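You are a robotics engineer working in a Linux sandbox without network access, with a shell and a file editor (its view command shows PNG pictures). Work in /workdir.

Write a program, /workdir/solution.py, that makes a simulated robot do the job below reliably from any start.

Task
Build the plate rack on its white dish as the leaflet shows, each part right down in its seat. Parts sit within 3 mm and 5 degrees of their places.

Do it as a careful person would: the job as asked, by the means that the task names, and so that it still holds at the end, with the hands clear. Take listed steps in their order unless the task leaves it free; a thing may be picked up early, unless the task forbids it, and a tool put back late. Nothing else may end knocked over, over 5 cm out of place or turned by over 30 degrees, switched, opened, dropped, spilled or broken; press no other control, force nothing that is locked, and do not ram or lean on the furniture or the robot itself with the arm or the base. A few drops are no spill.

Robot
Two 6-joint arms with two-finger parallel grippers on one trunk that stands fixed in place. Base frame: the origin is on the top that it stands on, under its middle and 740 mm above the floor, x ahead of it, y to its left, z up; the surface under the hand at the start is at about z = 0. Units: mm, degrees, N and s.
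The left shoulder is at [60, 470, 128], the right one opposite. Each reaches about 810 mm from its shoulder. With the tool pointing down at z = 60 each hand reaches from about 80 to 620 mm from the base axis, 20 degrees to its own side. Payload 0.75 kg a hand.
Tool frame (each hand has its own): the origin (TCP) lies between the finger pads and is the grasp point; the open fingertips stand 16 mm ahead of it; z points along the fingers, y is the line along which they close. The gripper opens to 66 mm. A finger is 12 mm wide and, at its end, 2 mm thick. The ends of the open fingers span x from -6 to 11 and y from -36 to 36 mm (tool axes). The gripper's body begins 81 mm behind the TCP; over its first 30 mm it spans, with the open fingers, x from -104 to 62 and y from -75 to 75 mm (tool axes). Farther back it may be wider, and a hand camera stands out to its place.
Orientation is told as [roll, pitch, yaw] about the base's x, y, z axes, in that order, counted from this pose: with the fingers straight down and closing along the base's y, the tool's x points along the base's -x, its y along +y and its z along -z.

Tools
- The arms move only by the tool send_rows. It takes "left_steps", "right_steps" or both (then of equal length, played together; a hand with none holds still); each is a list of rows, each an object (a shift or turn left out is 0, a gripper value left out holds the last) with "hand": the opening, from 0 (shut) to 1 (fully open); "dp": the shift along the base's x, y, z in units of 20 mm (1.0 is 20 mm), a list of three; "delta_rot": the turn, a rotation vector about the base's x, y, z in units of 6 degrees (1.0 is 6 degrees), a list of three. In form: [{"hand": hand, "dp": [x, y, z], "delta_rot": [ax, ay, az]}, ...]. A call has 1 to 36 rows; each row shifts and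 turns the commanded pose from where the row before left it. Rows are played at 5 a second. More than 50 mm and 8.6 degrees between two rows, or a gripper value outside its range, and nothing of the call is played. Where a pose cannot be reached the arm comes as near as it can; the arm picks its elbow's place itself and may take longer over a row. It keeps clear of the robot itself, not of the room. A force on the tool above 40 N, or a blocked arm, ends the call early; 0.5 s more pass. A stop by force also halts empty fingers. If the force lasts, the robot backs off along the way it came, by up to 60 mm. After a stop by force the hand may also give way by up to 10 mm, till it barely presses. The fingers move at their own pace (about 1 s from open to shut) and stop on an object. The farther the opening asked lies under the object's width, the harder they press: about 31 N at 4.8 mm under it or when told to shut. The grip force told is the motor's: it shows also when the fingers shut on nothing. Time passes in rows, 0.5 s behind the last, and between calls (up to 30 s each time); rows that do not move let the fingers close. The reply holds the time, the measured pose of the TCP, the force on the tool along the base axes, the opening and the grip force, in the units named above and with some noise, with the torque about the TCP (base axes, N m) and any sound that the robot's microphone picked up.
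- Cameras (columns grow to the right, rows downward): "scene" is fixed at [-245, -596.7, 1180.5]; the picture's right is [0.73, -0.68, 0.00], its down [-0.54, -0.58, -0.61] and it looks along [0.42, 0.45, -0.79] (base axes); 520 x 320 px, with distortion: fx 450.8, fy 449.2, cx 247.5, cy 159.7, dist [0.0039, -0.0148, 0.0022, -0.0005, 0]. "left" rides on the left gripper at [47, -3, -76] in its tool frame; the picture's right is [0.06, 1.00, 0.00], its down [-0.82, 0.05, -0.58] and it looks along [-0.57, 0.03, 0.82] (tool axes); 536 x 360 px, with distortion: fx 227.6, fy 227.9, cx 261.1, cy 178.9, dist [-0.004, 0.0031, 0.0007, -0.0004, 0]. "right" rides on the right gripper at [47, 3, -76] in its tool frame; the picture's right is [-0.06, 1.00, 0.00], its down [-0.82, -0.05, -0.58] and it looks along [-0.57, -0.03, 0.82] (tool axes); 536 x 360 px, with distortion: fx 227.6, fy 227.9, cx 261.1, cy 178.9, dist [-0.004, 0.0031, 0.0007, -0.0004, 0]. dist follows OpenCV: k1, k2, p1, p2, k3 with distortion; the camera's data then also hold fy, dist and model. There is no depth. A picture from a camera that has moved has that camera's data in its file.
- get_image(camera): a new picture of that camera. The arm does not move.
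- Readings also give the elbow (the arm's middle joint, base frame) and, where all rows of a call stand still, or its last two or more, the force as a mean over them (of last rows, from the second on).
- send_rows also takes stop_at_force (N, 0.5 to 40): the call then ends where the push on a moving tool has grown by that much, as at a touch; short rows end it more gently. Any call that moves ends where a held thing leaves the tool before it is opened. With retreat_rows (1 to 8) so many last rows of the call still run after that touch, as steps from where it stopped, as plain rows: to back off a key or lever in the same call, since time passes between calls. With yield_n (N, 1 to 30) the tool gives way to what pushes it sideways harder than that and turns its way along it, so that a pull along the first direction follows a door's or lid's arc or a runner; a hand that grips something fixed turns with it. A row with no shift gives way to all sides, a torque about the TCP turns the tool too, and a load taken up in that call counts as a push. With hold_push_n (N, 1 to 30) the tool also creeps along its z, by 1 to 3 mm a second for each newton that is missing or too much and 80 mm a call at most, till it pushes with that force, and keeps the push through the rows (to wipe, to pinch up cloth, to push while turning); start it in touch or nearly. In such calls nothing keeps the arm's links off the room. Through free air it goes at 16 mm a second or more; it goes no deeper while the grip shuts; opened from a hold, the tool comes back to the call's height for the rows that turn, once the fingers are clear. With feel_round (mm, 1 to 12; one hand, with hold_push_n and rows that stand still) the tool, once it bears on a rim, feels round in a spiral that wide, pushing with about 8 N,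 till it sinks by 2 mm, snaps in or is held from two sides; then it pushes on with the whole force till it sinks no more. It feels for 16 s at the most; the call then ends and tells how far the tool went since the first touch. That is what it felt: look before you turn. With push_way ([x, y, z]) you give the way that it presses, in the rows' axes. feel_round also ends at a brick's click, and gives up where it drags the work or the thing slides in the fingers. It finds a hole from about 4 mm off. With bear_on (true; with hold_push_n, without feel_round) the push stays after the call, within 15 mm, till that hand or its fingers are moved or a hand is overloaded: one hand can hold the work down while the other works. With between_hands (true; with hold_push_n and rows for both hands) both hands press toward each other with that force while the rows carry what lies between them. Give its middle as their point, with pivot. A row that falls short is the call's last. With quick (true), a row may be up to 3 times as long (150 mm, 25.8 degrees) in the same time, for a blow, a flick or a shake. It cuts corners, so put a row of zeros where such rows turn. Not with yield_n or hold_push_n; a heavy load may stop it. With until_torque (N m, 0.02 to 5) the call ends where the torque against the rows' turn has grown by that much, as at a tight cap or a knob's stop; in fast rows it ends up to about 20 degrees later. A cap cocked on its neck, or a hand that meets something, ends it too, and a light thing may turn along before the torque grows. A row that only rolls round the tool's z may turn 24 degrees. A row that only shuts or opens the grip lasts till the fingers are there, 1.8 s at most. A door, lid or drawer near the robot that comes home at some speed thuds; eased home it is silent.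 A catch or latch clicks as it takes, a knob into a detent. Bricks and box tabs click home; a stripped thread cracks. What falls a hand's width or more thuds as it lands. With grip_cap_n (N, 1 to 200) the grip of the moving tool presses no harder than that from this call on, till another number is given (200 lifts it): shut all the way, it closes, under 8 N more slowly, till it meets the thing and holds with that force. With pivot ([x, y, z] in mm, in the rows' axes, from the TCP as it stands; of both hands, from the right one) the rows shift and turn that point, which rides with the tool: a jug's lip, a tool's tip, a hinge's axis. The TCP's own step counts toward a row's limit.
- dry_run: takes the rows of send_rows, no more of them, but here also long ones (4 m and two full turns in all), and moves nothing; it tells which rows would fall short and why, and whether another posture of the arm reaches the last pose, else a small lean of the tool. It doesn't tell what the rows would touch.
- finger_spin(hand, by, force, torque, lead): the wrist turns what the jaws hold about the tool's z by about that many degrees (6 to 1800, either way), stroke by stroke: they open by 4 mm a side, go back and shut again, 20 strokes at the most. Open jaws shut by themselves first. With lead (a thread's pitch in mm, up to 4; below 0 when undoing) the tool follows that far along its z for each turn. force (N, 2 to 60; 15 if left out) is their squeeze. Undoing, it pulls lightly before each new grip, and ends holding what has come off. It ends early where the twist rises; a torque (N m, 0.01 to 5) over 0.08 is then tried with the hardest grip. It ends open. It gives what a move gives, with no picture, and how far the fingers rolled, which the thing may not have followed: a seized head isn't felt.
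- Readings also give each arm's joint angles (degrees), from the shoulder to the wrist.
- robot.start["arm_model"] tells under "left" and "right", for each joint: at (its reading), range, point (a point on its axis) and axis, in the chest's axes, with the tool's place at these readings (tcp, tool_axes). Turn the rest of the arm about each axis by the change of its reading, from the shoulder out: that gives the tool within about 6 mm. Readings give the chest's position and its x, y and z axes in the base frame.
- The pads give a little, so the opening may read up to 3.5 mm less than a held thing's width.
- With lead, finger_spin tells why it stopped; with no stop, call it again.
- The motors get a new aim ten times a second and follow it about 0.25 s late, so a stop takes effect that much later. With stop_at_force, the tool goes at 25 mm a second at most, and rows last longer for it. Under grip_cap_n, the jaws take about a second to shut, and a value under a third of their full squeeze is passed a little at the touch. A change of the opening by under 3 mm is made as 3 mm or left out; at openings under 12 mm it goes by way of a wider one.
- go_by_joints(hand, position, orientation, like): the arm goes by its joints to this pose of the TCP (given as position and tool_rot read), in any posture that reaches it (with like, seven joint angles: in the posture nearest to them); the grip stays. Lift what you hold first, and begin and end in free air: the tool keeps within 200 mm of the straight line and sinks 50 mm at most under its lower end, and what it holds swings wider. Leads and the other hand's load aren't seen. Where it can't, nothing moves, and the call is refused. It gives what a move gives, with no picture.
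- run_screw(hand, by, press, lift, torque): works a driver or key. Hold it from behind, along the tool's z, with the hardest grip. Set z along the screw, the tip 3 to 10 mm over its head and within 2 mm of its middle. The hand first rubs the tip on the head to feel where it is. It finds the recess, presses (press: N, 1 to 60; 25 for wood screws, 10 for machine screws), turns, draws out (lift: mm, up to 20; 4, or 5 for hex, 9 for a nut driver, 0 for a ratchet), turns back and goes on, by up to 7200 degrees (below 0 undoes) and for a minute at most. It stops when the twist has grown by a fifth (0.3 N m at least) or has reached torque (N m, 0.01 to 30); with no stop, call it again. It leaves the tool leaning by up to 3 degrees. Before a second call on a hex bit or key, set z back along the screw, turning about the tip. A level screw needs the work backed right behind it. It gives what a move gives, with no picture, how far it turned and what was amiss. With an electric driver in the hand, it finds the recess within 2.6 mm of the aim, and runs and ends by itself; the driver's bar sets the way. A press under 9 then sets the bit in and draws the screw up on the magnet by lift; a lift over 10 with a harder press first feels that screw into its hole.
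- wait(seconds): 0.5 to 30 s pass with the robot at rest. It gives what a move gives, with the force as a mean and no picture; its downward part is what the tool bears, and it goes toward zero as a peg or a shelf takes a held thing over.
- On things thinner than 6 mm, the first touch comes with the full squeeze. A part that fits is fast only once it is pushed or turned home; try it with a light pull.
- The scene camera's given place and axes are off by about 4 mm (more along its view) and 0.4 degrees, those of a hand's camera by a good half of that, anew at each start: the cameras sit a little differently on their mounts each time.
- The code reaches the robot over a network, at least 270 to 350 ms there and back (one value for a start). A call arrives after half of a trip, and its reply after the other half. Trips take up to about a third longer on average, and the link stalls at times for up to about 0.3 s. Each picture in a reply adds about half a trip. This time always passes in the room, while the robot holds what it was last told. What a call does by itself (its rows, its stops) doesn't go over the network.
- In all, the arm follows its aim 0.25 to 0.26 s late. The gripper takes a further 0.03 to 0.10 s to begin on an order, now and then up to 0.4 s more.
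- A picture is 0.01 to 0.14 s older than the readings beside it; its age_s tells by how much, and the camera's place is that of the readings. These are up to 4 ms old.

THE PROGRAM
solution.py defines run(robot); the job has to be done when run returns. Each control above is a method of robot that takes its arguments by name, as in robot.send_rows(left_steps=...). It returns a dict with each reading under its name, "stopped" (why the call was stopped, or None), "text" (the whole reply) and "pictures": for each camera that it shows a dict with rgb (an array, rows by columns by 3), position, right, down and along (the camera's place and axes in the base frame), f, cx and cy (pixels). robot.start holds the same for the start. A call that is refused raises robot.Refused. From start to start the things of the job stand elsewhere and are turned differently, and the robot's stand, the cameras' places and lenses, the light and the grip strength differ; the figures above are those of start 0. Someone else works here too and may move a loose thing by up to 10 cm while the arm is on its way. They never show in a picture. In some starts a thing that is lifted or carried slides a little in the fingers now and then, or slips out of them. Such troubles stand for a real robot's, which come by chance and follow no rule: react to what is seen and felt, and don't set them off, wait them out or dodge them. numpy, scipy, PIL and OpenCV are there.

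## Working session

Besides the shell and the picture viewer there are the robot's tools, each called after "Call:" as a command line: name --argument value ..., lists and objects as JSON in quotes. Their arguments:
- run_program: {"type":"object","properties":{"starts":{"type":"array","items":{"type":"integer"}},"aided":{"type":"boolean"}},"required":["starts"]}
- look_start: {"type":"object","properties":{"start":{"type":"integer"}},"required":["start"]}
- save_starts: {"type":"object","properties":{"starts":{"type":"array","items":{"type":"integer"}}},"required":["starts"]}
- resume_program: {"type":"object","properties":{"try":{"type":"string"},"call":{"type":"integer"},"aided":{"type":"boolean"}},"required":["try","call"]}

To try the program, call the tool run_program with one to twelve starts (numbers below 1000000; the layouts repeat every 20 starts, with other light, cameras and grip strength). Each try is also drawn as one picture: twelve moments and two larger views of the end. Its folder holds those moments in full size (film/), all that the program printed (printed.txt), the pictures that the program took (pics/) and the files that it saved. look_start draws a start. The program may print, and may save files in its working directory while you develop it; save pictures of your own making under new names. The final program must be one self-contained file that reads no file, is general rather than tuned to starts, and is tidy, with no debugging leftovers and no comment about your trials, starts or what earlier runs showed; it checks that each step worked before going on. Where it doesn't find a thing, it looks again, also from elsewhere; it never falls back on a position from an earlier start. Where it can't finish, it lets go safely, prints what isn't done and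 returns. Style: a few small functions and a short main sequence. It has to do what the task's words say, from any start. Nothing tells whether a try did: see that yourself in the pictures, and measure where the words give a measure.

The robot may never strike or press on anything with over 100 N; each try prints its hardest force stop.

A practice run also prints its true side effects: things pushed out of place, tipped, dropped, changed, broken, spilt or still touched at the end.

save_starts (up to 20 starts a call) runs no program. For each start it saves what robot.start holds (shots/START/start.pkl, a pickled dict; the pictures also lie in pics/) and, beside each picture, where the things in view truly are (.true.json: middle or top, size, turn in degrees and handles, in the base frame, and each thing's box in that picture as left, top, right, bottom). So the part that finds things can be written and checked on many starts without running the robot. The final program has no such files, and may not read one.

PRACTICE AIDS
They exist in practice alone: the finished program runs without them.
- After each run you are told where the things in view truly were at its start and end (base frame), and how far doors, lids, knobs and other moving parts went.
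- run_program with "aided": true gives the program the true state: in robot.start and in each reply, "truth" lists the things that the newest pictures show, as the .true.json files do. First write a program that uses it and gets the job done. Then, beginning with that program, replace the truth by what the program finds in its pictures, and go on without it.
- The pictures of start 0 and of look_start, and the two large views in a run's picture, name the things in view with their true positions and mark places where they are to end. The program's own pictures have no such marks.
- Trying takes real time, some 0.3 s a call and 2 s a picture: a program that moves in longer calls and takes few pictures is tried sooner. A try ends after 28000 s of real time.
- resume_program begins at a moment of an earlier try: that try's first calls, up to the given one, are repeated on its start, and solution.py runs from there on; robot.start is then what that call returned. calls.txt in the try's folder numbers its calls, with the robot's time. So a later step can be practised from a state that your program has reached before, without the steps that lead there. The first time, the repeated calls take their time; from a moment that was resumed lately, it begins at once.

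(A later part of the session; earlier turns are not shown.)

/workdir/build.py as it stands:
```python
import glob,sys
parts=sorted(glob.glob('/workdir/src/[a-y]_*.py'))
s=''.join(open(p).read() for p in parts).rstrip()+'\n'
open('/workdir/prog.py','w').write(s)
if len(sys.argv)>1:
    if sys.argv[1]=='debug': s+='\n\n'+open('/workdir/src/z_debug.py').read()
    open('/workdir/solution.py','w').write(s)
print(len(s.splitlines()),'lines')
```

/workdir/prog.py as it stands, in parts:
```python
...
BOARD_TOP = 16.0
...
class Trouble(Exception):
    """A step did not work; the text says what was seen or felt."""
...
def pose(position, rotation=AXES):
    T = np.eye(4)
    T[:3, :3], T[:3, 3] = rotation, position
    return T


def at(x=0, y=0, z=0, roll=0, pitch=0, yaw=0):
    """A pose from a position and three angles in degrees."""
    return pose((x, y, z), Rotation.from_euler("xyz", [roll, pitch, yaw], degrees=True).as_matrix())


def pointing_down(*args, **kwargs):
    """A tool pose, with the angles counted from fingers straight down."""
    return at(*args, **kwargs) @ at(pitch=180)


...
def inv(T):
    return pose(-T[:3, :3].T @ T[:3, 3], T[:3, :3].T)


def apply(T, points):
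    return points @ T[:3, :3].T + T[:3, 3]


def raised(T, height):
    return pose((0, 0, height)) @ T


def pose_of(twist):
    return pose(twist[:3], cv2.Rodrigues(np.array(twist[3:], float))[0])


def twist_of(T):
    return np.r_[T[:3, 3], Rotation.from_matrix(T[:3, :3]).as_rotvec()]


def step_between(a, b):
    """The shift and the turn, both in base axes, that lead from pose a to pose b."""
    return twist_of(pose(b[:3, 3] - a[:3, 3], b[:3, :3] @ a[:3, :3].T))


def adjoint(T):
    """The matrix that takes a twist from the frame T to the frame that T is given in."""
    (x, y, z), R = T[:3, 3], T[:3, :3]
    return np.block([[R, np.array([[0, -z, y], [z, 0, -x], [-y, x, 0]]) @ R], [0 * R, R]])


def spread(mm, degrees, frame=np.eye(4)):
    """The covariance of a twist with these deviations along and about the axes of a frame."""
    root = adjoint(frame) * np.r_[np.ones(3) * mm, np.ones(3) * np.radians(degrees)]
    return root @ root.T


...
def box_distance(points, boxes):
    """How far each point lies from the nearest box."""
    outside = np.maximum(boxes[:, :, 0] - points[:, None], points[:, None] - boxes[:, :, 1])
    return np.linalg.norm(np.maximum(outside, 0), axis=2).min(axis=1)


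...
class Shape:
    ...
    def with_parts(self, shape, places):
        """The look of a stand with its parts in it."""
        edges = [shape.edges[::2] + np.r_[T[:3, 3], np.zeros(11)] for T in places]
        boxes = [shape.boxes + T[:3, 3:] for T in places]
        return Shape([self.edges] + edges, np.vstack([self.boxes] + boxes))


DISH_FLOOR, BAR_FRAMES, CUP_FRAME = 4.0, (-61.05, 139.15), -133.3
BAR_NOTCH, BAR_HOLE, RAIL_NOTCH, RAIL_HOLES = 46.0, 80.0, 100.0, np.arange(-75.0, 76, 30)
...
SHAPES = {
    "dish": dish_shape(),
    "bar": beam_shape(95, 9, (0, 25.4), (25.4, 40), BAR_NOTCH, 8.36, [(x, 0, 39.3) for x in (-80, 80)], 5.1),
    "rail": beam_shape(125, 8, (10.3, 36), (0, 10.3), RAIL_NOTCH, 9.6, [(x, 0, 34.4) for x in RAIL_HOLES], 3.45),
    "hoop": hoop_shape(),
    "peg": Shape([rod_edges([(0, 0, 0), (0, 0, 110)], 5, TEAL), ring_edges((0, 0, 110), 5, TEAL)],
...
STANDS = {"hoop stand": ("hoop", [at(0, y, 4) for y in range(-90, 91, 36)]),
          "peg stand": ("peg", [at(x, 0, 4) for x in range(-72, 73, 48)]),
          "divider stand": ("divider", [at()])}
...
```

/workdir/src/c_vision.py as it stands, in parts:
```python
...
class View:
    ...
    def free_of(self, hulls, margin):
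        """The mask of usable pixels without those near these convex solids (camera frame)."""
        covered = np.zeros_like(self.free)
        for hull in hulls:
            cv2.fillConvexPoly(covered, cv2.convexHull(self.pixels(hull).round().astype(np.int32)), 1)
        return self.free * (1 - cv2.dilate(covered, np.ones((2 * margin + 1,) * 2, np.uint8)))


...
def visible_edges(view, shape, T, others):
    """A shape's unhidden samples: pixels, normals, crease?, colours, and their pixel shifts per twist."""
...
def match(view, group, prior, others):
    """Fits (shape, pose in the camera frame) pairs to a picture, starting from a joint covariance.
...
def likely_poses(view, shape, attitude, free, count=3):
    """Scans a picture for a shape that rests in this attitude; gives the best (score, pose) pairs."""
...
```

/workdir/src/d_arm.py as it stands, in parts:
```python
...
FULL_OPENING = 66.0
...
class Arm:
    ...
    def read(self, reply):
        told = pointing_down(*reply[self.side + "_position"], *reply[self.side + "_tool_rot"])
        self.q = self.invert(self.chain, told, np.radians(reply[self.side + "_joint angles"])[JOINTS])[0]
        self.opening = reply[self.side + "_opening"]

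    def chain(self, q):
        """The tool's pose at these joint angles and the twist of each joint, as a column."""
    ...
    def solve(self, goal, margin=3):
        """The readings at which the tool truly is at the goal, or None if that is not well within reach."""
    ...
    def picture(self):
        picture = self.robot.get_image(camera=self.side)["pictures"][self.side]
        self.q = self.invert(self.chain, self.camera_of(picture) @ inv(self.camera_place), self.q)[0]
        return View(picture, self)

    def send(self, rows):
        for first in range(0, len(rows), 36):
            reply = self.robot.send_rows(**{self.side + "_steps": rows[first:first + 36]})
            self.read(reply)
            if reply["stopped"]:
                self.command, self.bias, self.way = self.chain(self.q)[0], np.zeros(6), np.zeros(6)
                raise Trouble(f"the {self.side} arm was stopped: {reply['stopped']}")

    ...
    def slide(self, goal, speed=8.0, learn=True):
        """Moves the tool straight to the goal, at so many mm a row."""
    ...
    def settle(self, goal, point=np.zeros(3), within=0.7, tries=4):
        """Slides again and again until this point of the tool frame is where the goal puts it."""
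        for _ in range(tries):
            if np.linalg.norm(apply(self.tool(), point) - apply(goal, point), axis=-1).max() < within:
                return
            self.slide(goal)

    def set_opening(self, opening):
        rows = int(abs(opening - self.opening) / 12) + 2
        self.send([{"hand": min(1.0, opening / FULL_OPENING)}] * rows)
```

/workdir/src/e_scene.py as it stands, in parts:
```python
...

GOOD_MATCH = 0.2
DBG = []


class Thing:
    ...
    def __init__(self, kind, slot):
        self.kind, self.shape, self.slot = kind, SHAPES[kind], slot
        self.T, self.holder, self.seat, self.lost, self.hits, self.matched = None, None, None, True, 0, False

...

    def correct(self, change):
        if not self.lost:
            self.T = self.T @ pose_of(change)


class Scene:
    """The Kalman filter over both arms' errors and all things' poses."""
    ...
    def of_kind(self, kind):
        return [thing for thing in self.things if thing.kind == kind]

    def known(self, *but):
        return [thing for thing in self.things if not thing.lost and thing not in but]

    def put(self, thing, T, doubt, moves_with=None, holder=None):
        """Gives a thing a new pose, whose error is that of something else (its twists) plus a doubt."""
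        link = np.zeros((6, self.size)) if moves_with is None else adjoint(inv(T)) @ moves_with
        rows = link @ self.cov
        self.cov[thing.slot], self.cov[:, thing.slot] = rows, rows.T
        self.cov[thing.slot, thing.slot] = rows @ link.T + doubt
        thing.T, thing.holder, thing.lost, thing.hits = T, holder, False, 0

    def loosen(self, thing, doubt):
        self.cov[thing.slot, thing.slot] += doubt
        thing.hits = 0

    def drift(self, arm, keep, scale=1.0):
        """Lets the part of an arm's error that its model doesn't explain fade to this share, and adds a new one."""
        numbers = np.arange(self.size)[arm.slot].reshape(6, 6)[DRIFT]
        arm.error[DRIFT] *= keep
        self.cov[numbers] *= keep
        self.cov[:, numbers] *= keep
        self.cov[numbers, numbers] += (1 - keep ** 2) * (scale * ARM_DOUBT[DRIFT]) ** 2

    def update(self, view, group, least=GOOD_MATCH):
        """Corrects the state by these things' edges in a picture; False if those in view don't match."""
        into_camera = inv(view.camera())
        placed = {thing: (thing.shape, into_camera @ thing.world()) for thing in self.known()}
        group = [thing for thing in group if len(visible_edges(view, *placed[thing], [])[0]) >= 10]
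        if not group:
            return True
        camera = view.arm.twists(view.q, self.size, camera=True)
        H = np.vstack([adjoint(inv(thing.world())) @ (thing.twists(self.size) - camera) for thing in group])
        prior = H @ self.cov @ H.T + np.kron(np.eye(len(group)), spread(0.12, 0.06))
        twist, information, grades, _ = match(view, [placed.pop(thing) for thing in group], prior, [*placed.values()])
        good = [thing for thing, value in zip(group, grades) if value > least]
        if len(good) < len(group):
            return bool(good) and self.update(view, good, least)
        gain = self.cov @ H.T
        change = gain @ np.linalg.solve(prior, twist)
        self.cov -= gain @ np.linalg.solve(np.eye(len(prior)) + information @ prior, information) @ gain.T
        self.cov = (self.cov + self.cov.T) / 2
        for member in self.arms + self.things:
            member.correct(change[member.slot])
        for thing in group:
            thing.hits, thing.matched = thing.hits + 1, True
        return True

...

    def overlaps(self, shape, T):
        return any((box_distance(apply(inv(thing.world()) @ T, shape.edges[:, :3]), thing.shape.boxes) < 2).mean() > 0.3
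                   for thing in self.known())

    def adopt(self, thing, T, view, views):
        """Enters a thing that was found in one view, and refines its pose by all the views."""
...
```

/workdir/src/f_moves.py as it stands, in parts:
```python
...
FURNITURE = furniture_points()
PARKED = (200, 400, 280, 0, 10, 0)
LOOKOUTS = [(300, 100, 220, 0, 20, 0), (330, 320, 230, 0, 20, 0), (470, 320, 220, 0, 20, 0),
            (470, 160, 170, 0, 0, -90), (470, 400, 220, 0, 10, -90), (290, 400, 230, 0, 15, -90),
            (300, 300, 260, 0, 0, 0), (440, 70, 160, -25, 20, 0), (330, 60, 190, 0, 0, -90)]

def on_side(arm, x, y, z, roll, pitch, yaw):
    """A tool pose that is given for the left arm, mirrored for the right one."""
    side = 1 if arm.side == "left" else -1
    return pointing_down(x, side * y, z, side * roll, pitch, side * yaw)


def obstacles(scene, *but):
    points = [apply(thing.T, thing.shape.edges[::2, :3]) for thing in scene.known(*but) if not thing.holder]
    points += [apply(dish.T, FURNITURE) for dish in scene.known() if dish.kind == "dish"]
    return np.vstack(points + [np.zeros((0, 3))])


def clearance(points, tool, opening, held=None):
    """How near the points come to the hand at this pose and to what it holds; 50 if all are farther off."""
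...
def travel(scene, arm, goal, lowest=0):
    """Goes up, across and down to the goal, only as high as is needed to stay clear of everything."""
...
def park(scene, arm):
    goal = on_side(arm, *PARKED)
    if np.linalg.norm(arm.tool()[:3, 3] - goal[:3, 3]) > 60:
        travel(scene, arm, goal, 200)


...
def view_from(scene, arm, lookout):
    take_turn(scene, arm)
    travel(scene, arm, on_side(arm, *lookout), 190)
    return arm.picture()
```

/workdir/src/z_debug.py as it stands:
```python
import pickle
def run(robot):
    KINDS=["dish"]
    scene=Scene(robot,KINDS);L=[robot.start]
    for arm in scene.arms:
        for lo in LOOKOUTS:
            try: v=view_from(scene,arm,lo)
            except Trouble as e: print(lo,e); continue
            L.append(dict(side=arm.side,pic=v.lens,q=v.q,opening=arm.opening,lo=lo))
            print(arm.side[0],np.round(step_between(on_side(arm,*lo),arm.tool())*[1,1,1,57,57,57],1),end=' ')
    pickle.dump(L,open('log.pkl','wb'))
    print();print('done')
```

```bash
cd /workdir && python - <<'E'
p='src/e_scene.py';s=open(p).read()
i=s.index('    def update')
s=s[:i]+'''    def seen_moving(self, view, things):
        """How things seem to move in a view, each in its own frame, with each number of the state."""
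        camera = view.arm.twists(view.q, self.size, camera=True)
        return np.vstack([adjoint(inv(thing.world())) @ (thing.twists(self.size) - camera) for thing in things])

    def fuse(self, H, prior, twist, information):
        """Spreads a fitted twist, which had this prior covariance, over the whole state."""
        gain = self.cov @ H.T
        change = gain @ np.linalg.solve(prior, twist)
        self.cov -= gain @ np.linalg.solve(np.eye(len(prior)) + information @ prior, information) @ gain.T
        self.cov = (self.cov + self.cov.T) / 2
        for member in self.arms + self.things:
            member.correct(change[member.slot])

    def placed(self, view, things):
        into_camera = inv(view.camera())
        return [(thing.shape, into_camera @ thing.world()) for thing in things]

    def samples_in(self, view, thing):
        return len(visible_edges(view, *self.placed(view, [thing])[0], self.placed(view, self.known(thing)))[0])

    def update(self, view, group, least=GOOD_MATCH):
        """Corrects the state by those of these things that match the picture; False if none does."""
        if not group:
            return False
        H = self.seen_moving(view, group)
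        prior = H @ self.cov @ H.T + np.kron(np.eye(len(group)), spread(0.12, 0.06))
        twist, information, grades, _ = match(view, self.placed(view, group), prior,
                                              self.placed(view, self.known(*group)))
        if grades.min() < least:
            return self.update(view, [thing for thing, value in zip(group, grades) if value >= least], least)
        self.fuse(H, prior, twist, information)
        for thing in group:
            thing.hits, thing.matched = thing.hits + 1, True
        return True

    def observe(self, view, things):
        """Takes in a picture: first the things that are well known, all together, then each of the others."""
        arm, told = view.arm, view.arm.chain(view.q)[0]
        way = np.linalg.norm(step_between(arm.last_seen_from, told) * (1, 1, 1, 200, 200, 200))
        arm.last_seen_from = told
        self.drift(arm, np.exp(-(way + 1) / 100))
        for thing in things:
            thing.matched, thing.samples = False, self.samples_in(view, thing)
        things = sorted([thing for thing in things if thing.samples >= 12], key=lambda thing: -thing.samples)
        steady = [thing for thing in things if thing.hits >= 2 and not thing.holder]
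        if not self.update(view, steady) and sum(thing.samples for thing in steady) > 100:
            self.drift(arm, 0, 4)
            self.update(view, steady, 1.3 * GOOD_MATCH)
        for thing in things:
            if thing not in steady:
                self.update(view, [thing])

    def detect(self, thing, views, attitudes):
        """Searches pictures for a thing wherever it may be, and enters it; True if it was found."""
        shape, others, guesses, best = thing.shape, self.known(thing), [], (25, None, None)
        if thing.kind in STANDS:
            shape = shape.with_parts(SHAPES[STANDS[thing.kind][0]], STANDS[thing.kind][1])
        for view in views:
            hulls = [apply(T, np.array(list(product(*box)))) for other, T in self.placed(view, others)
                     for box in other.boxes]
            free = view.free_of([hull for hull in hulls if hull[:, 2].min() > 20], 2)
            guesses += [(*guess, view) for attitude in attitudes for guess in likely_poses(view, shape, attitude, free)]

        def refined(T, view, degrees):
            prior = spread(4, degrees, pose((0, 0, 0), T[:3, :3].T))
            twist, _, grades, counts = match(view, [(shape, inv(view.camera()) @ T)], prior, self.placed(view, others))
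            return T @ pose_of(twist), (grades[0] - GOOD_MATCH) * counts[0]

        for s0, T, view in sorted(guesses, key=lambda guess: -guess[0])[:10]:
            T, merit = refined(T, view, (4, 4, 3))
            if merit > 0 and not any(other.overlaps(shape, T) for other in others):
                merit += sum(refined(T, other, 1.5)[1] for other in views if other is not view)
                best = max(best, (merit, T, view), key=lambda entry: entry[0])
                DBG.append((s0, merit, 0, 0, T, views.index(view)))
        if best[2]:
            self.adopt(thing, *best[1:], views)
        return best[2] is not None

    def adopt(self, thing, T, view, views):
        """Enters a thing that seems to be at T in one view, and refines its pose by all the views."""
        if thing.lost and thing.kind in FIXTURES:
            level = at(*T[:2, 3], BOARD_TOP, yaw=np.degrees(np.arctan2(T[1, 0], T[0, 0])))
            self.put(thing, level, spread((30, 30, 0.2), (0.03, 0.03, 8)))
        elif thing.lost:
            self.put(thing, T, spread(30, 10))
        H, noise = self.seen_moving(view, [thing]), spread(3, 1.5)
        prior = H @ self.cov @ H.T
        self.fuse(H, prior, prior @ np.linalg.solve(prior + noise, twist_of(inv(thing.T) @ T)), np.linalg.inv(noise))
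        for other in sorted(views, key=lambda other: (other is not view, -self.samples_in(other, thing))):
            self.observe(other, [thing])


'''
s=s.replace('''    def correct(self, change):
        if not self.lost:''','''    def overlaps(self, shape, T):
        return (box_distance(apply(inv(self.world()) @ T, shape.edges[:, :3]), self.shape.boxes) < 2).mean() > 0.3

    def correct(self, change):
        if not self.lost:''')
s=s.replace('''        self.T, self.holder, self.seat, self.lost, self.hits, self.matched = None, None, None, True, 0, False''','''        self.T, self.holder, self.seat, self.lost = None, None, None, True
        self.hits, self.samples, self.matched = 0, 0, False''')
s=s.replace("GOOD_MATCH = 0.2\n","GOOD_MATCH = 0.2\nFIXTURES = [\"dish\", *STANDS]\n")
open(p,'w').write(s)
p='src/f_moves.py';s=open(p).read()
i=s.index('LOOKOUTS =');j=s.index('def on_side')
s=s[:i]+'''LOOKOUTS = [(300, 100, 220, 0, 20, 0), (280, 320, 240, 0, 18, 0), (470, 320, 220, 0, 20, 0),
            (470, 160, 175, 0, 0, -90), (470, 400, 220, 0, 10, -90), (290, 420, 230, 0, 15, -90)]


'''+s[j:]
s+='''def survey(scene):
    """Finds the dish with each arm, then the stands with their parts, then the loose parts."""
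    views = [view_from(scene, arm, lookout) for arm in scene.arms for lookout in LOOKOUTS]
    for arm in scene.arms:
        if not scene.detect(scene.things[0], [view for view in views if view.arm is arm], [at(z=BOARD_TOP)]):
            raise Trouble("the dish was not found")
    for thing in scene.things:
        if thing.lost and thing.kind in SOUGHT and scene.detect(thing, views, [at(z=BOARD_TOP)]):
            kind, places = STANDS.get(thing.kind, (None, []))
            for part, place in zip(scene.of_kind(kind), places):
                scene.put(part, thing.T @ place, spread((0.7, 0.7, 0.3), (2, 1, 0.5)), thing.twists(scene.size))
    for view in views:
        scene.observe(view, [thing for thing in scene.known() if thing.kind not in SOUGHT])


def look(scene, arm, *needed):
    """Takes in a new picture; raises Trouble if one of the needed things isn't about where it should be."""
    view = arm.picture()
    scene.observe(view, scene.known())
    for thing in needed:
        if not thing.matched:
            scene.loosen(thing, thing.doubt(6, 7))
            if not scene.update(view, [thing], 1.2 * GOOD_MATCH):
                raise Trouble(f"the {thing.kind} is not seen where it should be")
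    return view


'''
s=s.replace("PARKED =",'SOUGHT = ["dish", "hoop stand", "peg stand", "cup", "rail", "rail", "bar", "bar", "divider stand"]\nPARKED =')
open(p,'w').write(s)
p='src/e_scene.py';s=open(p).read()
s=s.replace('''    def overlaps(self, shape, T):''','''    def doubt(self, mm, degrees):
        """The covariance of a slip between the fingers, or of a shift on the spot if the thing isn't held."""
        if not self.holder:
            return spread(mm, degrees, pose(self.shape.size * (0, 0, 0.5)))
        rolls = 1 if self.kind == "hoop" else 0.15
        return spread(mm * np.array([1, 0.1, 1]), degrees * np.array([rolls, 1, 0.15]), inv(self.T))

    def overlaps(self, shape, T):''')
open(p,'w').write(s)
E
cat > src/g_skills.py <<'E'
# ---------------------------------------------------------------- seats and grips

class Seat:
    """Where a part belongs: its x axis runs between two points of what bears it, and it sinks in so deep."""

    def __init__(self, kind, depth, *ends):
        self.kind, self.depth, self.ends, self.part = kind, depth, ends, None

    def world(self):
        return self.part.world()

    def twists(self, size):
        return self.part.twists(size)

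    def place(self):
        a, b = (apply(bearer.world(), np.array(point)) for bearer, point in self.ends)
        return at(*(a + b) / 2, yaw=np.degrees(np.arctan2(*(b - a)[1::-1])))

    def miss(self, part):
        """How far a part's foot is beside and above this seat, at its worst end."""
        feet = apply(inv(self.place()) @ part.world(), FEET[self.kind])
        beside = min(np.linalg.norm((feet - FEET[self.kind][::way])[:, :2], axis=1).max() for way in (1, -1))
        return beside, feet[:, 2].max()


FEET = {kind: np.array([(-x, 0, 0), (x, 0, 0)], float)
        for kind, x in dict(bar=95, rail=100, hoop=46, peg=0, cup=65, divider=24.5).items()}
HOOP_DEPTH, PEG_DEPTH, CUP_FLOOR = 22.0, 25.0, 3.0


def rack_seats(dish):
    """All seats in the leaflet's order; like parts go from the far side of the arm that sets them."""
    bars = [Seat("bar", 10, (dish, (-95, y, DISH_FLOOR)), (dish, (95, y, DISH_FLOOR))) for y in BAR_FRAMES]
    rails = [Seat("rail", 25, *[(bar, (x, 0, 15.1)) for bar in bars]) for x in (-BAR_NOTCH, BAR_NOTCH)]
    hoops = [Seat("hoop", HOOP_DEPTH, *[(rail, (x, 0, 36 - HOOP_DEPTH)) for rail in rails]) for x in RAIL_HOLES]
    pegs = [Seat("peg", PEG_DEPTH, *[(bar, (x + side, 0, 40 - PEG_DEPTH)) for side in (-1, 1)])
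            for bar in bars[::-1] for x in (BAR_HOLE, -BAR_HOLE)]
    cup = Seat("cup", 10, (dish, (-65, CUP_FRAME, DISH_FLOOR)), (dish, (65, CUP_FRAME, DISH_FLOOR)))
    divider = Seat("divider", 85 - CUP_FLOOR, (cup, (0, -25, CUP_FLOOR)), (cup, (0, 25, CUP_FLOOR)))
    return bars + rails + hoops + pegs + [cup, divider]


GRIPS = {
    "bar": [pointing_down(0, 0, 34, pitch=lean) for lean in (-10, -20, 0, -30)],
    "rail": [pointing_down(x, 0, 28, pitch=lean) for x, lean in ((0, -20), (0, -30), (-25, -20), (-25, -30), (0, -40))],
    "hoop": [pointing_down(0, 0, 94, roll=roll) for roll in (-25, 25)],
    "peg": [pointing_down(0, 0, 96, pitch=lean) for lean in (0, -10, -20)],
    "cup": [pointing_down(0, 0, 76, pitch=lean) for lean in (0, -15, 15)],
    "divider": [pointing_down(0, 0, 98, pitch=lean) for lean in (0, -15)],
}


def turns_of(kind):
    """The turns about its upright axis that leave a part as it was."""
    return [at(yaw=yaw) for yaw in range(0, 360, 15 if kind == "peg" else 180)]


def opening_for(part):
    return min(FULL_OPENING, part.shape.size[1] + 16)


def easiest_turn(arm, kind, T, grip, points, opening, lift):
    """The cost and the turn for gripping a part that is at T; the cost is infinite if there is no way."""
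    best = (np.inf, None)
    for turn in turns_of(kind):
        tool = T @ turn @ grip
        q = arm.solve(tool)
        if q is None or arm.solve(raised(tool, lift)) is None or arm.solve(tool @ at(z=-50)) is None:
            continue
        room = min(clearance(points, tool @ at(z=-back), opening) for back in (0, 20))
        if room > 1.5:
            cost = 0.5 * max(0, 12 - room) + 0.5 * abs(q[5]) + abs(q[3]) + 4 * max(0, 1 - q[2])
            best = min(best, (cost, turn), key=lambda entry: entry[0])
    return best


def plan(scene, parts, seat):
    """The arm, part, grip and turn that bring one of these parts into the seat most easily, or None."""
    best = (np.inf, None)
    bearers = [getattr(bearer, "part", bearer) for bearer, _ in seat.ends]
    for arm, (rank, grip) in product(scene.arms, enumerate(GRIPS[seat.kind])):
        opening = opening_for(parts[0])
        set_cost, set_turn = easiest_turn(arm, seat.kind, seat.place(), grip, obstacles(scene, *bearers), opening,
                                          seat.depth + 25)
        for part in parts if set_turn is not None else []:
            take_cost, take_turn = easiest_turn(arm, seat.kind, part.T, grip, obstacles(scene, part), opening, 50)
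            cost = 0.5 * rank + set_cost + take_cost
            best = min(best, (cost, (arm, part, take_turn, grip, set_turn)), key=lambda entry: entry[0])
    return best[1]


# ---------------------------------------------------------------- taking and setting parts

def pick(scene, arm, part, turn, grip):
    """Takes a part with this grip and lifts it free; afterwards its own frame is turned to suit the grip."""
    clear = 24 + part.shape.size[2] - grip[2, 3]
    take_turn(scene, arm)
    arm.set_opening(FULL_OPENING)
    travel(scene, arm, part.T @ turn @ grip @ at(z=-clear - 20))
    for back in (clear, 0, 0):
        scene.loosen(part, spread((2, 2, 0), (0, 0, 2)) if back else spread(0.3, 0.3))
        look(scene, arm, part)
        if back:
            arm.set_opening(opening_for(part))
        arm.settle(part.T @ turn @ grip @ at(z=-back), within=1.2)
    arm.close()
    if abs(arm.opening - part.shape.size[1] + 1.5) > 3:
        raise Trouble(f"the fingers shut to {arm.opening} mm on the {part.kind}")
    off = twist_of(inv(arm.tool()) @ part.T @ turn @ grip) * (1, 0, 1, part.kind == "hoop", 1, 0)
    scene.put(part, pose_of(off) @ inv(grip), spread((1, 0.5, 1), (0.5, 1, 0.5), grip), holder=arm)
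    arm.held, arm.load = part, WEIGHTS[part.kind]
    if part.seat:
        part.seat.part, part.seat = None, None
    arm.slide(raised(arm.tool(), 45), speed=6)
    check_hold(scene, arm, 1)


WEIGHTS = dict(bar=0.08, rail=0.09, hoop=0.06, peg=0.01, cup=0.08, divider=0.02)


def check_hold(scene, arm, slip):
    """Looks at the held part, which may have slid by about this much."""
    part = arm.held
    if arm.opening < part.shape.size[1] - 3.8:
        raise Trouble(f"the {part.kind} has left the fingers")
    scene.loosen(part, part.doubt(slip, 1.5 * slip))
    return look(scene, arm, part)


def let_go(scene, arm):
    """Opens the fingers where they are and backs away."""
    part = arm.held
    arm.slide(arm.tool(), learn=False)
    scene.put(part, part.world(), spread(1, 1), part.twists(scene.size))
    arm.held, arm.load = None, 0.0
    arm.set_opening(opening_for(part) - 4)
    arm.slide(arm.tool() @ at(z=-45))
    arm.set_opening(FULL_OPENING)


def lower(arm, seat, goal, height):
    """Lowers the held part in small steps till it is down or meets something."""
    while height > -3:
        height -= 2.5 if height > seat.depth - 6 else 5
        arm.slide(raised(goal, height), learn=height > seat.depth + 1)
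        LOG('  low', round(height,1), (inv(seat.place()) @ arm.held.world())[:3,3].round(1))
        if arm.tool()[2, 3] - goal[2, 3] > height + 4:
            return


def insert(scene, arm, seat, turn):
    """Brings the held part over its seat, lines it up by sight and lowers it in."""
    part = arm.held
    feet = FEET[seat.kind]

    def goal(nudge=(0, 0)):
        return seat.place() @ at(*nudge) @ turn @ inv(part.T)

    travel(scene, arm, raised(goal(), seat.depth + 22))
    check_hold(scene, arm, 1.5)
    for nudge in [(0, 0), (0, 0), (0.8, 0), (-0.8, 0), (0, 0.8), (0, -0.8)]:
        for height in (seat.depth + 10, seat.depth + 5):
            arm.settle(raised(goal(nudge), height), apply(part.T, feet))
            check_hold(scene, arm, 0.2)
        lower(arm, seat, goal(nudge), height)
        check_hold(scene, arm, 1.5)
        LOG('after lower', np.round(seat.miss(part),1))
        if seat.miss(part)[1] < 4:
            return
        arm.slide(raised(arm.tool(), seat.depth + 12 - seat.miss(part)[1]))
        check_hold(scene, arm, 1)
    raise Trouble(f"the {part.kind} does not go into its seat")


def confirm(scene, arm, part, seat):
    """Looks whether a part that was let go sits in its seat, and if so books it there."""
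    view = look(scene, arm, part)
    beside, above = seat.miss(part)
    LOG('confirm', round(beside,1), round(above,1))
    if beside > 3 or above > 4:
        raise Trouble(f"the {part.kind} is {beside:.1f} mm beside and {above:.1f} mm above its seat")
    tilt = 0.1 if part.kind in ("bar", "rail", "cup") else 1.5
    scene.put(part, seat.place(), spread((0.7, 0.5, 0.5), (tilt, tilt, 0.3)), seat.ends[0][0].twists(scene.size))
    scene.update(view, [part])
    seat.part, part.seat = part, seat


def move_part(scene, seat, way):
    arm, part, take_turn, grip, set_turn = way
    pick(scene, arm, part, take_turn, grip)
    insert(scene, arm, seat, set_turn)
    let_go(scene, arm)
    confirm(scene, arm, part, seat)


def fill(scene, seat, seats):
    """Sets a loose part into this seat, by way of a free one if no arm reaches both the part and the seat."""
    parts = [part for part in scene.known() if part.kind == seat.kind and not part.seat]
    way = plan(scene, parts, seat)
    for halfway in [other for other in seats[::-1] if other.kind == seat.kind and not other.part and other is not seat]:
        first = None if way else plan(scene, parts, halfway)
        if first:
            move_part(scene, halfway, first)
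            way = plan(scene, [halfway.part], seat)
    if not way:
        raise Trouble(f"no arm can bring a {seat.kind} to its seat")
    move_part(scene, seat, way)


def LOG(*a):
    pass


def run(robot):
    scene = Scene(robot, SOUGHT + ["hoop"] * 6 + ["peg"] * 4 + ["divider"])
    survey(scene)
    seats = rack_seats(scene.things[0])
    for seat in seats:
        fill(scene, seat, seats)
    for arm in scene.arms:
        park(scene, arm)
E
cat >> src/d_arm.py <<'E'
E
python - <<'E'
p='/workdir/src/d_arm.py';s=open(p).read()
s=s.replace('''        rows = int(abs(opening - self.opening) / 12) + 2
        self.send([{"hand": min(1.0, opening / FULL_OPENING)}] * rows)
''','''        if abs(opening - self.opening) > 1:
            self.send([{"hand": opening / FULL_OPENING}] * 2)

    def close(self):
        self.send([{"hand": 0.0}] * 3)
''')
open(p,'w').write(s)
E
python build.py
```

```text
1138 lines
```

```bash
cd /workdir && ls -la . src runs && wc -l src/*.py
```

```text
.:
total 276
drwxr-xr-x  9 agent agent  4096 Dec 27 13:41 .
drwxr-xr-x 22 root  root   4096 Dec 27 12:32 ..
-rw-r--r--  1 agent agent 30669 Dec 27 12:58 ba.pkl
-rw-r--r--  1 agent agent  3012 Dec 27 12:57 ba.py
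-rw-r--r--  1 agent agent   339 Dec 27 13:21 build.py
-rw-r--r--  1 agent agent 19046 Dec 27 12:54 cams.pkl
-rw-r--r--  1 agent agent  6071 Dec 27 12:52 core0.py
-rw-r--r--  1 agent agent   673 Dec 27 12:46 crop.py
-rw-r--r--  1 agent agent  2138 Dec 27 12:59 err.py
-rw-r--r--  1 agent agent  1539 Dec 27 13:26 fake.py
-rw-r--r--  1 agent agent  1284 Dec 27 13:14 leaf2.py
-rw-r--r--  1 agent agent  2602 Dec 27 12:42 lib1.py
-rw-r--r--  1 agent agent  1208 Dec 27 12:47 m0.py
drwxr-xr-x  2 agent agent  4096 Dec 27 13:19 old
drwxr-xr-x  2 agent agent  4096 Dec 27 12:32 pics
-rw-r--r--  1 agent agent   997 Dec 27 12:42 poses.py
-rw-r--r--  1 agent agent 54860 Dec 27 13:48 prog.py
drwxr-xr-x 18 agent agent  4096 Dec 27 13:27 runs
-rw-r--r--  1 agent agent  4168 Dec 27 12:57 shapes0.py
-rw-r--r--  1 agent agent   639 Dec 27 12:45 sheet.py
drwxr-xr-x 22 agent agent  4096 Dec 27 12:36 shots
-rw-r--r--  1 agent agent 42028 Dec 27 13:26 solution.py
drwxr-xr-x  2 agent agent  4096 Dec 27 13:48 src
drwxr-xr-x  3 agent agent  4096 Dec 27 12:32 start0
-rw-r--r--  1 agent agent  3251 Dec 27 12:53 survey.py
-rw-r--r--  1 agent agent  1144 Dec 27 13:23 t2.py
-rw-r--r--  1 agent agent   502 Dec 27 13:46 t3.py
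-rw-r--r--  1 agent agent   584 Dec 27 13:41 t4.py
-rw-r--r--  1 agent agent  1050 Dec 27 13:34 t_det.py
-rw-r--r--  1 agent agent  1368 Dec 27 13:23 t_survey.py
drwxr-xr-x  2 agent agent  4096 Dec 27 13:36 v
-rw-r--r--  1 agent agent   858 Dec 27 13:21 viz.py

runs:
total 72
drwxr-xr-x 18 agent agent 4096 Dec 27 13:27 .
drwxr-xr-x  9 agent agent 4096 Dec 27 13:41 ..
drwxr-xr-x  3 agent agent 4096 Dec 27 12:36 002_start1
drwxr-xr-x  4 agent agent 4096 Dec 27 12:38 003_start3
drwxr-xr-x  4 agent agent 4096 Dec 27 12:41 004_start3
drwxr-xr-x  4 agent agent 4096 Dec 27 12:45 005_start15
drwxr-xr-x  4 agent agent 4096 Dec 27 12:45 005_start3
drwxr-xr-x  4 agent agent 4096 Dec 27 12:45 005_start5
drwxr-xr-x  4 agent agent 4096 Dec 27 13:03 006_start15
drwxr-xr-x  4 agent agent 4096 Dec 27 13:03 006_start3
drwxr-xr-x  4 agent agent 4096 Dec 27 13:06 007_start15
drwxr-xr-x  4 agent agent 4096 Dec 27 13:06 007_start3
drwxr-xr-x  4 agent agent 4096 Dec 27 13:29 008_start0
drwxr-xr-x  4 agent agent 4096 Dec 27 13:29 008_start10
drwxr-xr-x  4 agent agent 4096 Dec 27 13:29 008_start12
drwxr-xr-x  4 agent agent 4096 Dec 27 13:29 008_start14
drwxr-xr-x  4 agent agent 4096 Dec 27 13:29 008_start19
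drwxr-xr-x  4 agent agent 4096 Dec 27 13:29 008_start7

src:
total 84
drwxr-xr-x 2 agent agent  4096 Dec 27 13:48 .
drwxr-xr-x 9 agent agent  4096 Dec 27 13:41 ..
-rw-r--r-- 1 agent agent  2562 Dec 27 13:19 a_geometry.py
-rw-r--r-- 1 agent agent  7080 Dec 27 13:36 b_shapes.py
-rw-r--r-- 1 agent agent 13406 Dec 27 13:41 c_vision.py
-rw-r--r-- 1 agent agent  8350 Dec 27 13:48 d_arm.py
-rw-r--r-- 1 agent agent  8576 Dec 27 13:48 e_scene.py
-rw-r--r-- 1 agent agent  5249 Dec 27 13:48 f_moves.py
-rw-r--r-- 1 agent agent  9637 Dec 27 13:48 g_skills.py
-rw-r--r-- 1 agent agent   508 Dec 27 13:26 z_debug.py
   86 src/a_geometry.py
  144 src/b_shapes.py
  232 src/c_vision.py
  167 src/d_arm.py
  167 src/e_scene.py
  121 src/f_moves.py
  221 src/g_skills.py
   12 src/z_debug.py
 1150 total
```

```bash
cd /workdir && cat src/a_geometry.py src/b_shapes.py
```

```text
"""Builds the plate rack on its dish in the leaflet's order: bars, rails, hoops, pegs, cup, divider.

Every thing has an edge model that is matched in the hand cameras' pictures.  One Kalman filter holds
the poses of all things together with the errors of both arms, so each picture both places the things
and calibrates the arm that took it.  Units are mm and radians, unless a name says degrees.
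"""
from itertools import product

import cv2
import numpy as np
from scipy.spatial.transform import Rotation

AXES = np.eye(3)
BOARD_TOP = 16.0
RANDOM = np.random.default_rng(0)


class Trouble(Exception):
    """A step did not work; the text says what was seen or felt."""


# ---------------------------------------------------------------- poses

def pose(position, rotation=AXES):
    T = np.eye(4)
    T[:3, :3], T[:3, 3] = rotation, position
    return T


def at(x=0, y=0, z=0, roll=0, pitch=0, yaw=0):
    """A pose from a position and three angles in degrees."""
    return pose((x, y, z), Rotation.from_euler("xyz", [roll, pitch, yaw], degrees=True).as_matrix())


def pointing_down(*args, **kwargs):
    """A tool pose, with the angles counted from fingers straight down."""
    return at(*args, **kwargs) @ at(pitch=180)


def framed(position, axes):
    """A pose from three axes that are only nearly square."""
    u, _, vt = np.linalg.svd(np.transpose(axes))
    return pose(position, u @ vt)


def inv(T):
    return pose(-T[:3, :3].T @ T[:3, 3], T[:3, :3].T)


def apply(T, points):
    return points @ T[:3, :3].T + T[:3, 3]


def raised(T, height):
    return pose((0, 0, height)) @ T


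def pose_of(twist):
    return pose(twist[:3], cv2.Rodrigues(np.array(twist[3:], float))[0])


def twist_of(T):
    return np.r_[T[:3, 3], Rotation.from_matrix(T[:3, :3]).as_rotvec()]


def step_between(a, b):
    """The shift and the turn, both in base axes, that lead from pose a to pose b."""
    return twist_of(pose(b[:3, 3] - a[:3, 3], b[:3, :3] @ a[:3, :3].T))


def adjoint(T):
    """The matrix that takes a twist from the frame T to the frame that T is given in."""
    (x, y, z), R = T[:3, 3], T[:3, :3]
    return np.block([[R, np.array([[0, -z, y], [z, 0, -x], [-y, x, 0]]) @ R], [0 * R, R]])


def spread(mm, degrees, frame=np.eye(4)):
    """The covariance of a twist with these deviations along and about the axes of a frame."""
    root = adjoint(frame) * np.r_[np.ones(3) * mm, np.ones(3) * np.radians(degrees)]
    return root @ root.T


def unit(vectors):
    return vectors / (np.linalg.norm(vectors, axis=-1, keepdims=True) + 1e-12)


# ---------------------------------------------------------------- shapes

WOOD, TEAL, BLUE, WHITE, STEEL, HOLE = range(6)


def spaced(a, b, step):
    a, b = np.array(a, float), np.array(b, float)
    length = np.linalg.norm(b - a)
    count, margin = max(1, round(length / step)), min(1 / length, 0.4)
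    return a + (margin + (1 - 2 * margin) * (np.arange(count) + 0.5) / count)[:, None] * (b - a)


def edge_rows(points, way, face_a, face_b, radius, colour):
    """Edge samples, one a row: point, direction, normals of its two faces, rod radius and colour."""
    vectors = [np.broadcast_to(v, points.shape) for v in (points, way, face_a, face_b)]
    return np.hstack(vectors + [np.tile([radius, colour], (len(points), 1))])


def box_edges(boxes, colour, step=4.0, above=-1.0):
    """The outer edges of a solid made of boxes (x0, x1, y0, y1, z0, z1)."""
    boxes = np.reshape(boxes, (-1, 3, 2)).astype(float)
    rows = []
    for box, i, side_j, side_k in product(boxes, range(3), (0, 1), (0, 1)):
        j, k = (i + 1) % 3, (i + 2) % 3
        ends = np.zeros((2, 3))
        ends[:, i], ends[:, j], ends[:, k] = box[i], box[j, side_j], box[k, side_k]
        points, a, b = spaced(*ends, step), AXES[j] * (2 * side_j - 1), AXES[k] * (2 * side_k - 1)
        buried = np.min([box_distance(points + 0.1 * way, boxes) for way in (a + b, a - b, b - a)], axis=0) == 0
        rows.append(edge_rows(points[~buried & (points[:, 2] > above)], AXES[i], a, b, 0, colour))
    return np.vstack(rows)


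def rod_edges(path, radius, colour, step=4.0, sides=(1, -1)):
    return np.vstack([edge_rows(spaced(a, b, step), side * unit(np.subtract(b, a)), 0, 0, radius, colour)
                      for a, b in zip(path, path[1:]) for side in sides])


def ring_edges(centre, radius, colour, count=12):
    angles = (np.arange(count) + 0.5) * 2 * np.pi / count
    out = np.c_[np.cos(angles), np.sin(angles), 0 * angles]
    return edge_rows(centre + radius * out, np.cross(AXES[2], out), AXES[2],
                     -out if colour == HOLE else out, 0, colour)


def box_distance(points, boxes):
    """How far each point lies from the nearest box."""
    outside = np.maximum(boxes[:, :, 0] - points[:, None], points[:, None] - boxes[:, :, 1])
    return np.linalg.norm(np.maximum(outside, 0), axis=2).min(axis=1)


def walls(x, y, thickness, z0, z1, shift=0.0):
    """Four boxes round an opening of half sizes x and y, shifted along y."""
    X, y0, y1 = x + thickness, shift - y, shift + y
    return [(-X, X, y0 - thickness, y0, z0, z1), (-X, X, y1, y1 + thickness, z0, z1),
            (-X, -x, y0, y1, z0, z1), (x, X, y0, y1, z0, z1)]


class Shape:
    """Edges to match in pictures, and boxes that hide what is behind them; the origin is under the middle."""

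    def __init__(self, edges, boxes):
        self.edges = np.vstack(edges)
        self.boxes = np.reshape(boxes, (-1, 3, 2)).astype(float)
        self.size = self.boxes[:, :, 1].max(axis=0) - self.boxes[:, :, 0].min(axis=0)

    def with_parts(self, shape, places):
        """The look of a stand with its parts in it."""
        edges = [shape.edges[::2] + np.r_[T[:3, 3], np.zeros(11)] for T in places]
        boxes = [shape.boxes + T[:3, 3:] for T in places]
        return Shape([self.edges] + edges, np.vstack([self.boxes] + boxes))


DISH_FLOOR, BAR_FRAMES, CUP_FRAME = 4.0, (-61.05, 139.15), -133.3
BAR_NOTCH, BAR_HOLE, RAIL_NOTCH, RAIL_HOLES = 46.0, 80.0, 100.0, np.arange(-75.0, 76, 30)


def dish_shape():
    frames = [box for y in BAR_FRAMES for box in walls(96.3, 9.75, 3.74, DISH_FLOOR, 14, y)]
    frames += walls(66, 28.85, 3.74, DISH_FLOOR, 14, CUP_FRAME)
    x, y = 107.15, 175.8
    sides = [((x, y - 12), (x, 12 - y)), ((x - 12, -y), (12 - x, -y)),
             ((-x, 12 - y), (-x, y - 12)), ((12 - x, y), (x - 12, y))]
    rim = [rod_edges([(*a, 10), (*b, 10)], 4.8, WHITE, 6, (1,)) for a, b in sides]
    return Shape([box_edges(frames, BLUE, 5, DISH_FLOOR + 1.5)] + rim, frames + walls(x - 4.8, y - 4.8, 8.6, 0, 13.8))


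def beam_shape(x, y, whole, notched, notch, gap, holes, radius):
    """A wooden beam: one layer of it is whole, the other has two notches, and its top has holes."""
    spans = [(-x, -notch - gap), (gap - notch, notch - gap), (notch + gap, x)]
    boxes = [(-x, x, -y, y, *whole)] + [(*span, -y, y, *notched) for span in spans]
    return Shape([box_edges(boxes, WOOD)] + [ring_edges(hole, radius, HOLE) for hole in holes], boxes)


def hoop_shape():
    half = [(36 + 10 * np.sin(a), 0, 86 + 10 * np.cos(a)) for a in np.radians([0, 30, 60, 90])] + [(46, 0, 0)]
    path = [(-x, y, z) for x, y, z in half[::-1]] + half
    legs = [(x - 2.7, x + 2.7, -2.7, 2.7, 0, 93) for x in (-46, 46)]
    return Shape([rod_edges(path, 3, STEEL)], legs + [(-46, 46, -2.7, 2.7, 93.3, 98.7)])


def cup_shape():
    sides = walls(62.25, 25.25, 2.75, 0, 85)
    ribs = [(x - 1.75, x + 1.75, y - 2.25, y + 2.25, 0, 82.9) for x in (-4.5, 4.5) for y in (-23, 23)]
    return Shape([box_edges(sides, TEAL), box_edges(ribs, TEAL, 1.5, 82.7)], sides + ribs)


def block_shape(colour, *boxes):
    return Shape([box_edges(boxes, colour)], boxes)


SHAPES = {
    "dish": dish_shape(),
    "bar": beam_shape(95, 9, (0, 25.4), (25.4, 40), BAR_NOTCH, 8.36, [(x, 0, 39.3) for x in (-80, 80)], 5.1),
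    "rail": beam_shape(125, 8, (10.3, 36), (0, 10.3), RAIL_NOTCH, 9.6, [(x, 0, 34.4) for x in RAIL_HOLES], 3.45),
    "hoop": hoop_shape(),
    "peg": Shape([rod_edges([(0, 0, 0), (0, 0, 110)], 5, TEAL), ring_edges((0, 0, 110), 5, TEAL)],
                 [(-4.3, 4.3, -4.3, 4.3, 0, 110)]),
    "cup": cup_shape(),
    "divider": block_shape(WHITE, (-24.5, 24.5, -2, 2, 0, 100)),
    "hoop stand": block_shape(WOOD, (-54.2, -37.8, -107, 107, 0, 31), (37.8, 54.2, -107, 107, 0, 31)),
    "peg stand": block_shape(WOOD, (-95, 95, -10, 10, 0, 31)),
    "divider stand": block_shape(WOOD, (-31, 31, -8.9, 8.9, 0, 19.8)),
}
STANDS = {"hoop stand": ("hoop", [at(0, y, 4) for y in range(-90, 91, 36)]),
          "peg stand": ("peg", [at(x, 0, 4) for x in range(-72, 73, 48)]),
          "divider stand": ("divider", [at()])}


def finger_hulls(opening):
    """The corners of the two fingers and their knuckles in the tool frame."""
    back = [(-27, 6.5, -54), (-27, 25, -54), (19, 19, -35)]
    finger = back + [(7.5, 0, 17), (-2.5, 0, 17), (7.5, 2, 17), (19, 4, -35)]
    knuckle = back + [(26.7, 5, -47), (26.4, 23, -45), (27, 25, -50), (24, 24.5, -57), (18, 26, -67), (18, 6, -67)]
    return [np.add(hull, (0, opening / 2, 0)) * (1, side, 1) for hull in (finger, knuckle) for side in (1, -1)]


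def hand_boxes(opening):
    """Boxes that hold the fingers, the gripper's body and its camera, in the tool frame."""
    slices = [(-6, 11, 5, 7, 17), (-11, 13, 10, -8, 7), (-20, 19, 19, -35, -8), (-30, 28, 26, -81, -35)]
    fingers = [(x0, x1, *sorted([side * opening / 2, side * (opening / 2 + thick)]), z0, z1)
               for x0, x1, thick, z0, z1 in slices for side in (1, -1)]
    return np.reshape(fingers + [(-104, 62, -75, 75, -240, -81), (30, 72, -25, 25, -120, -66)], (-1, 3, 2))
```

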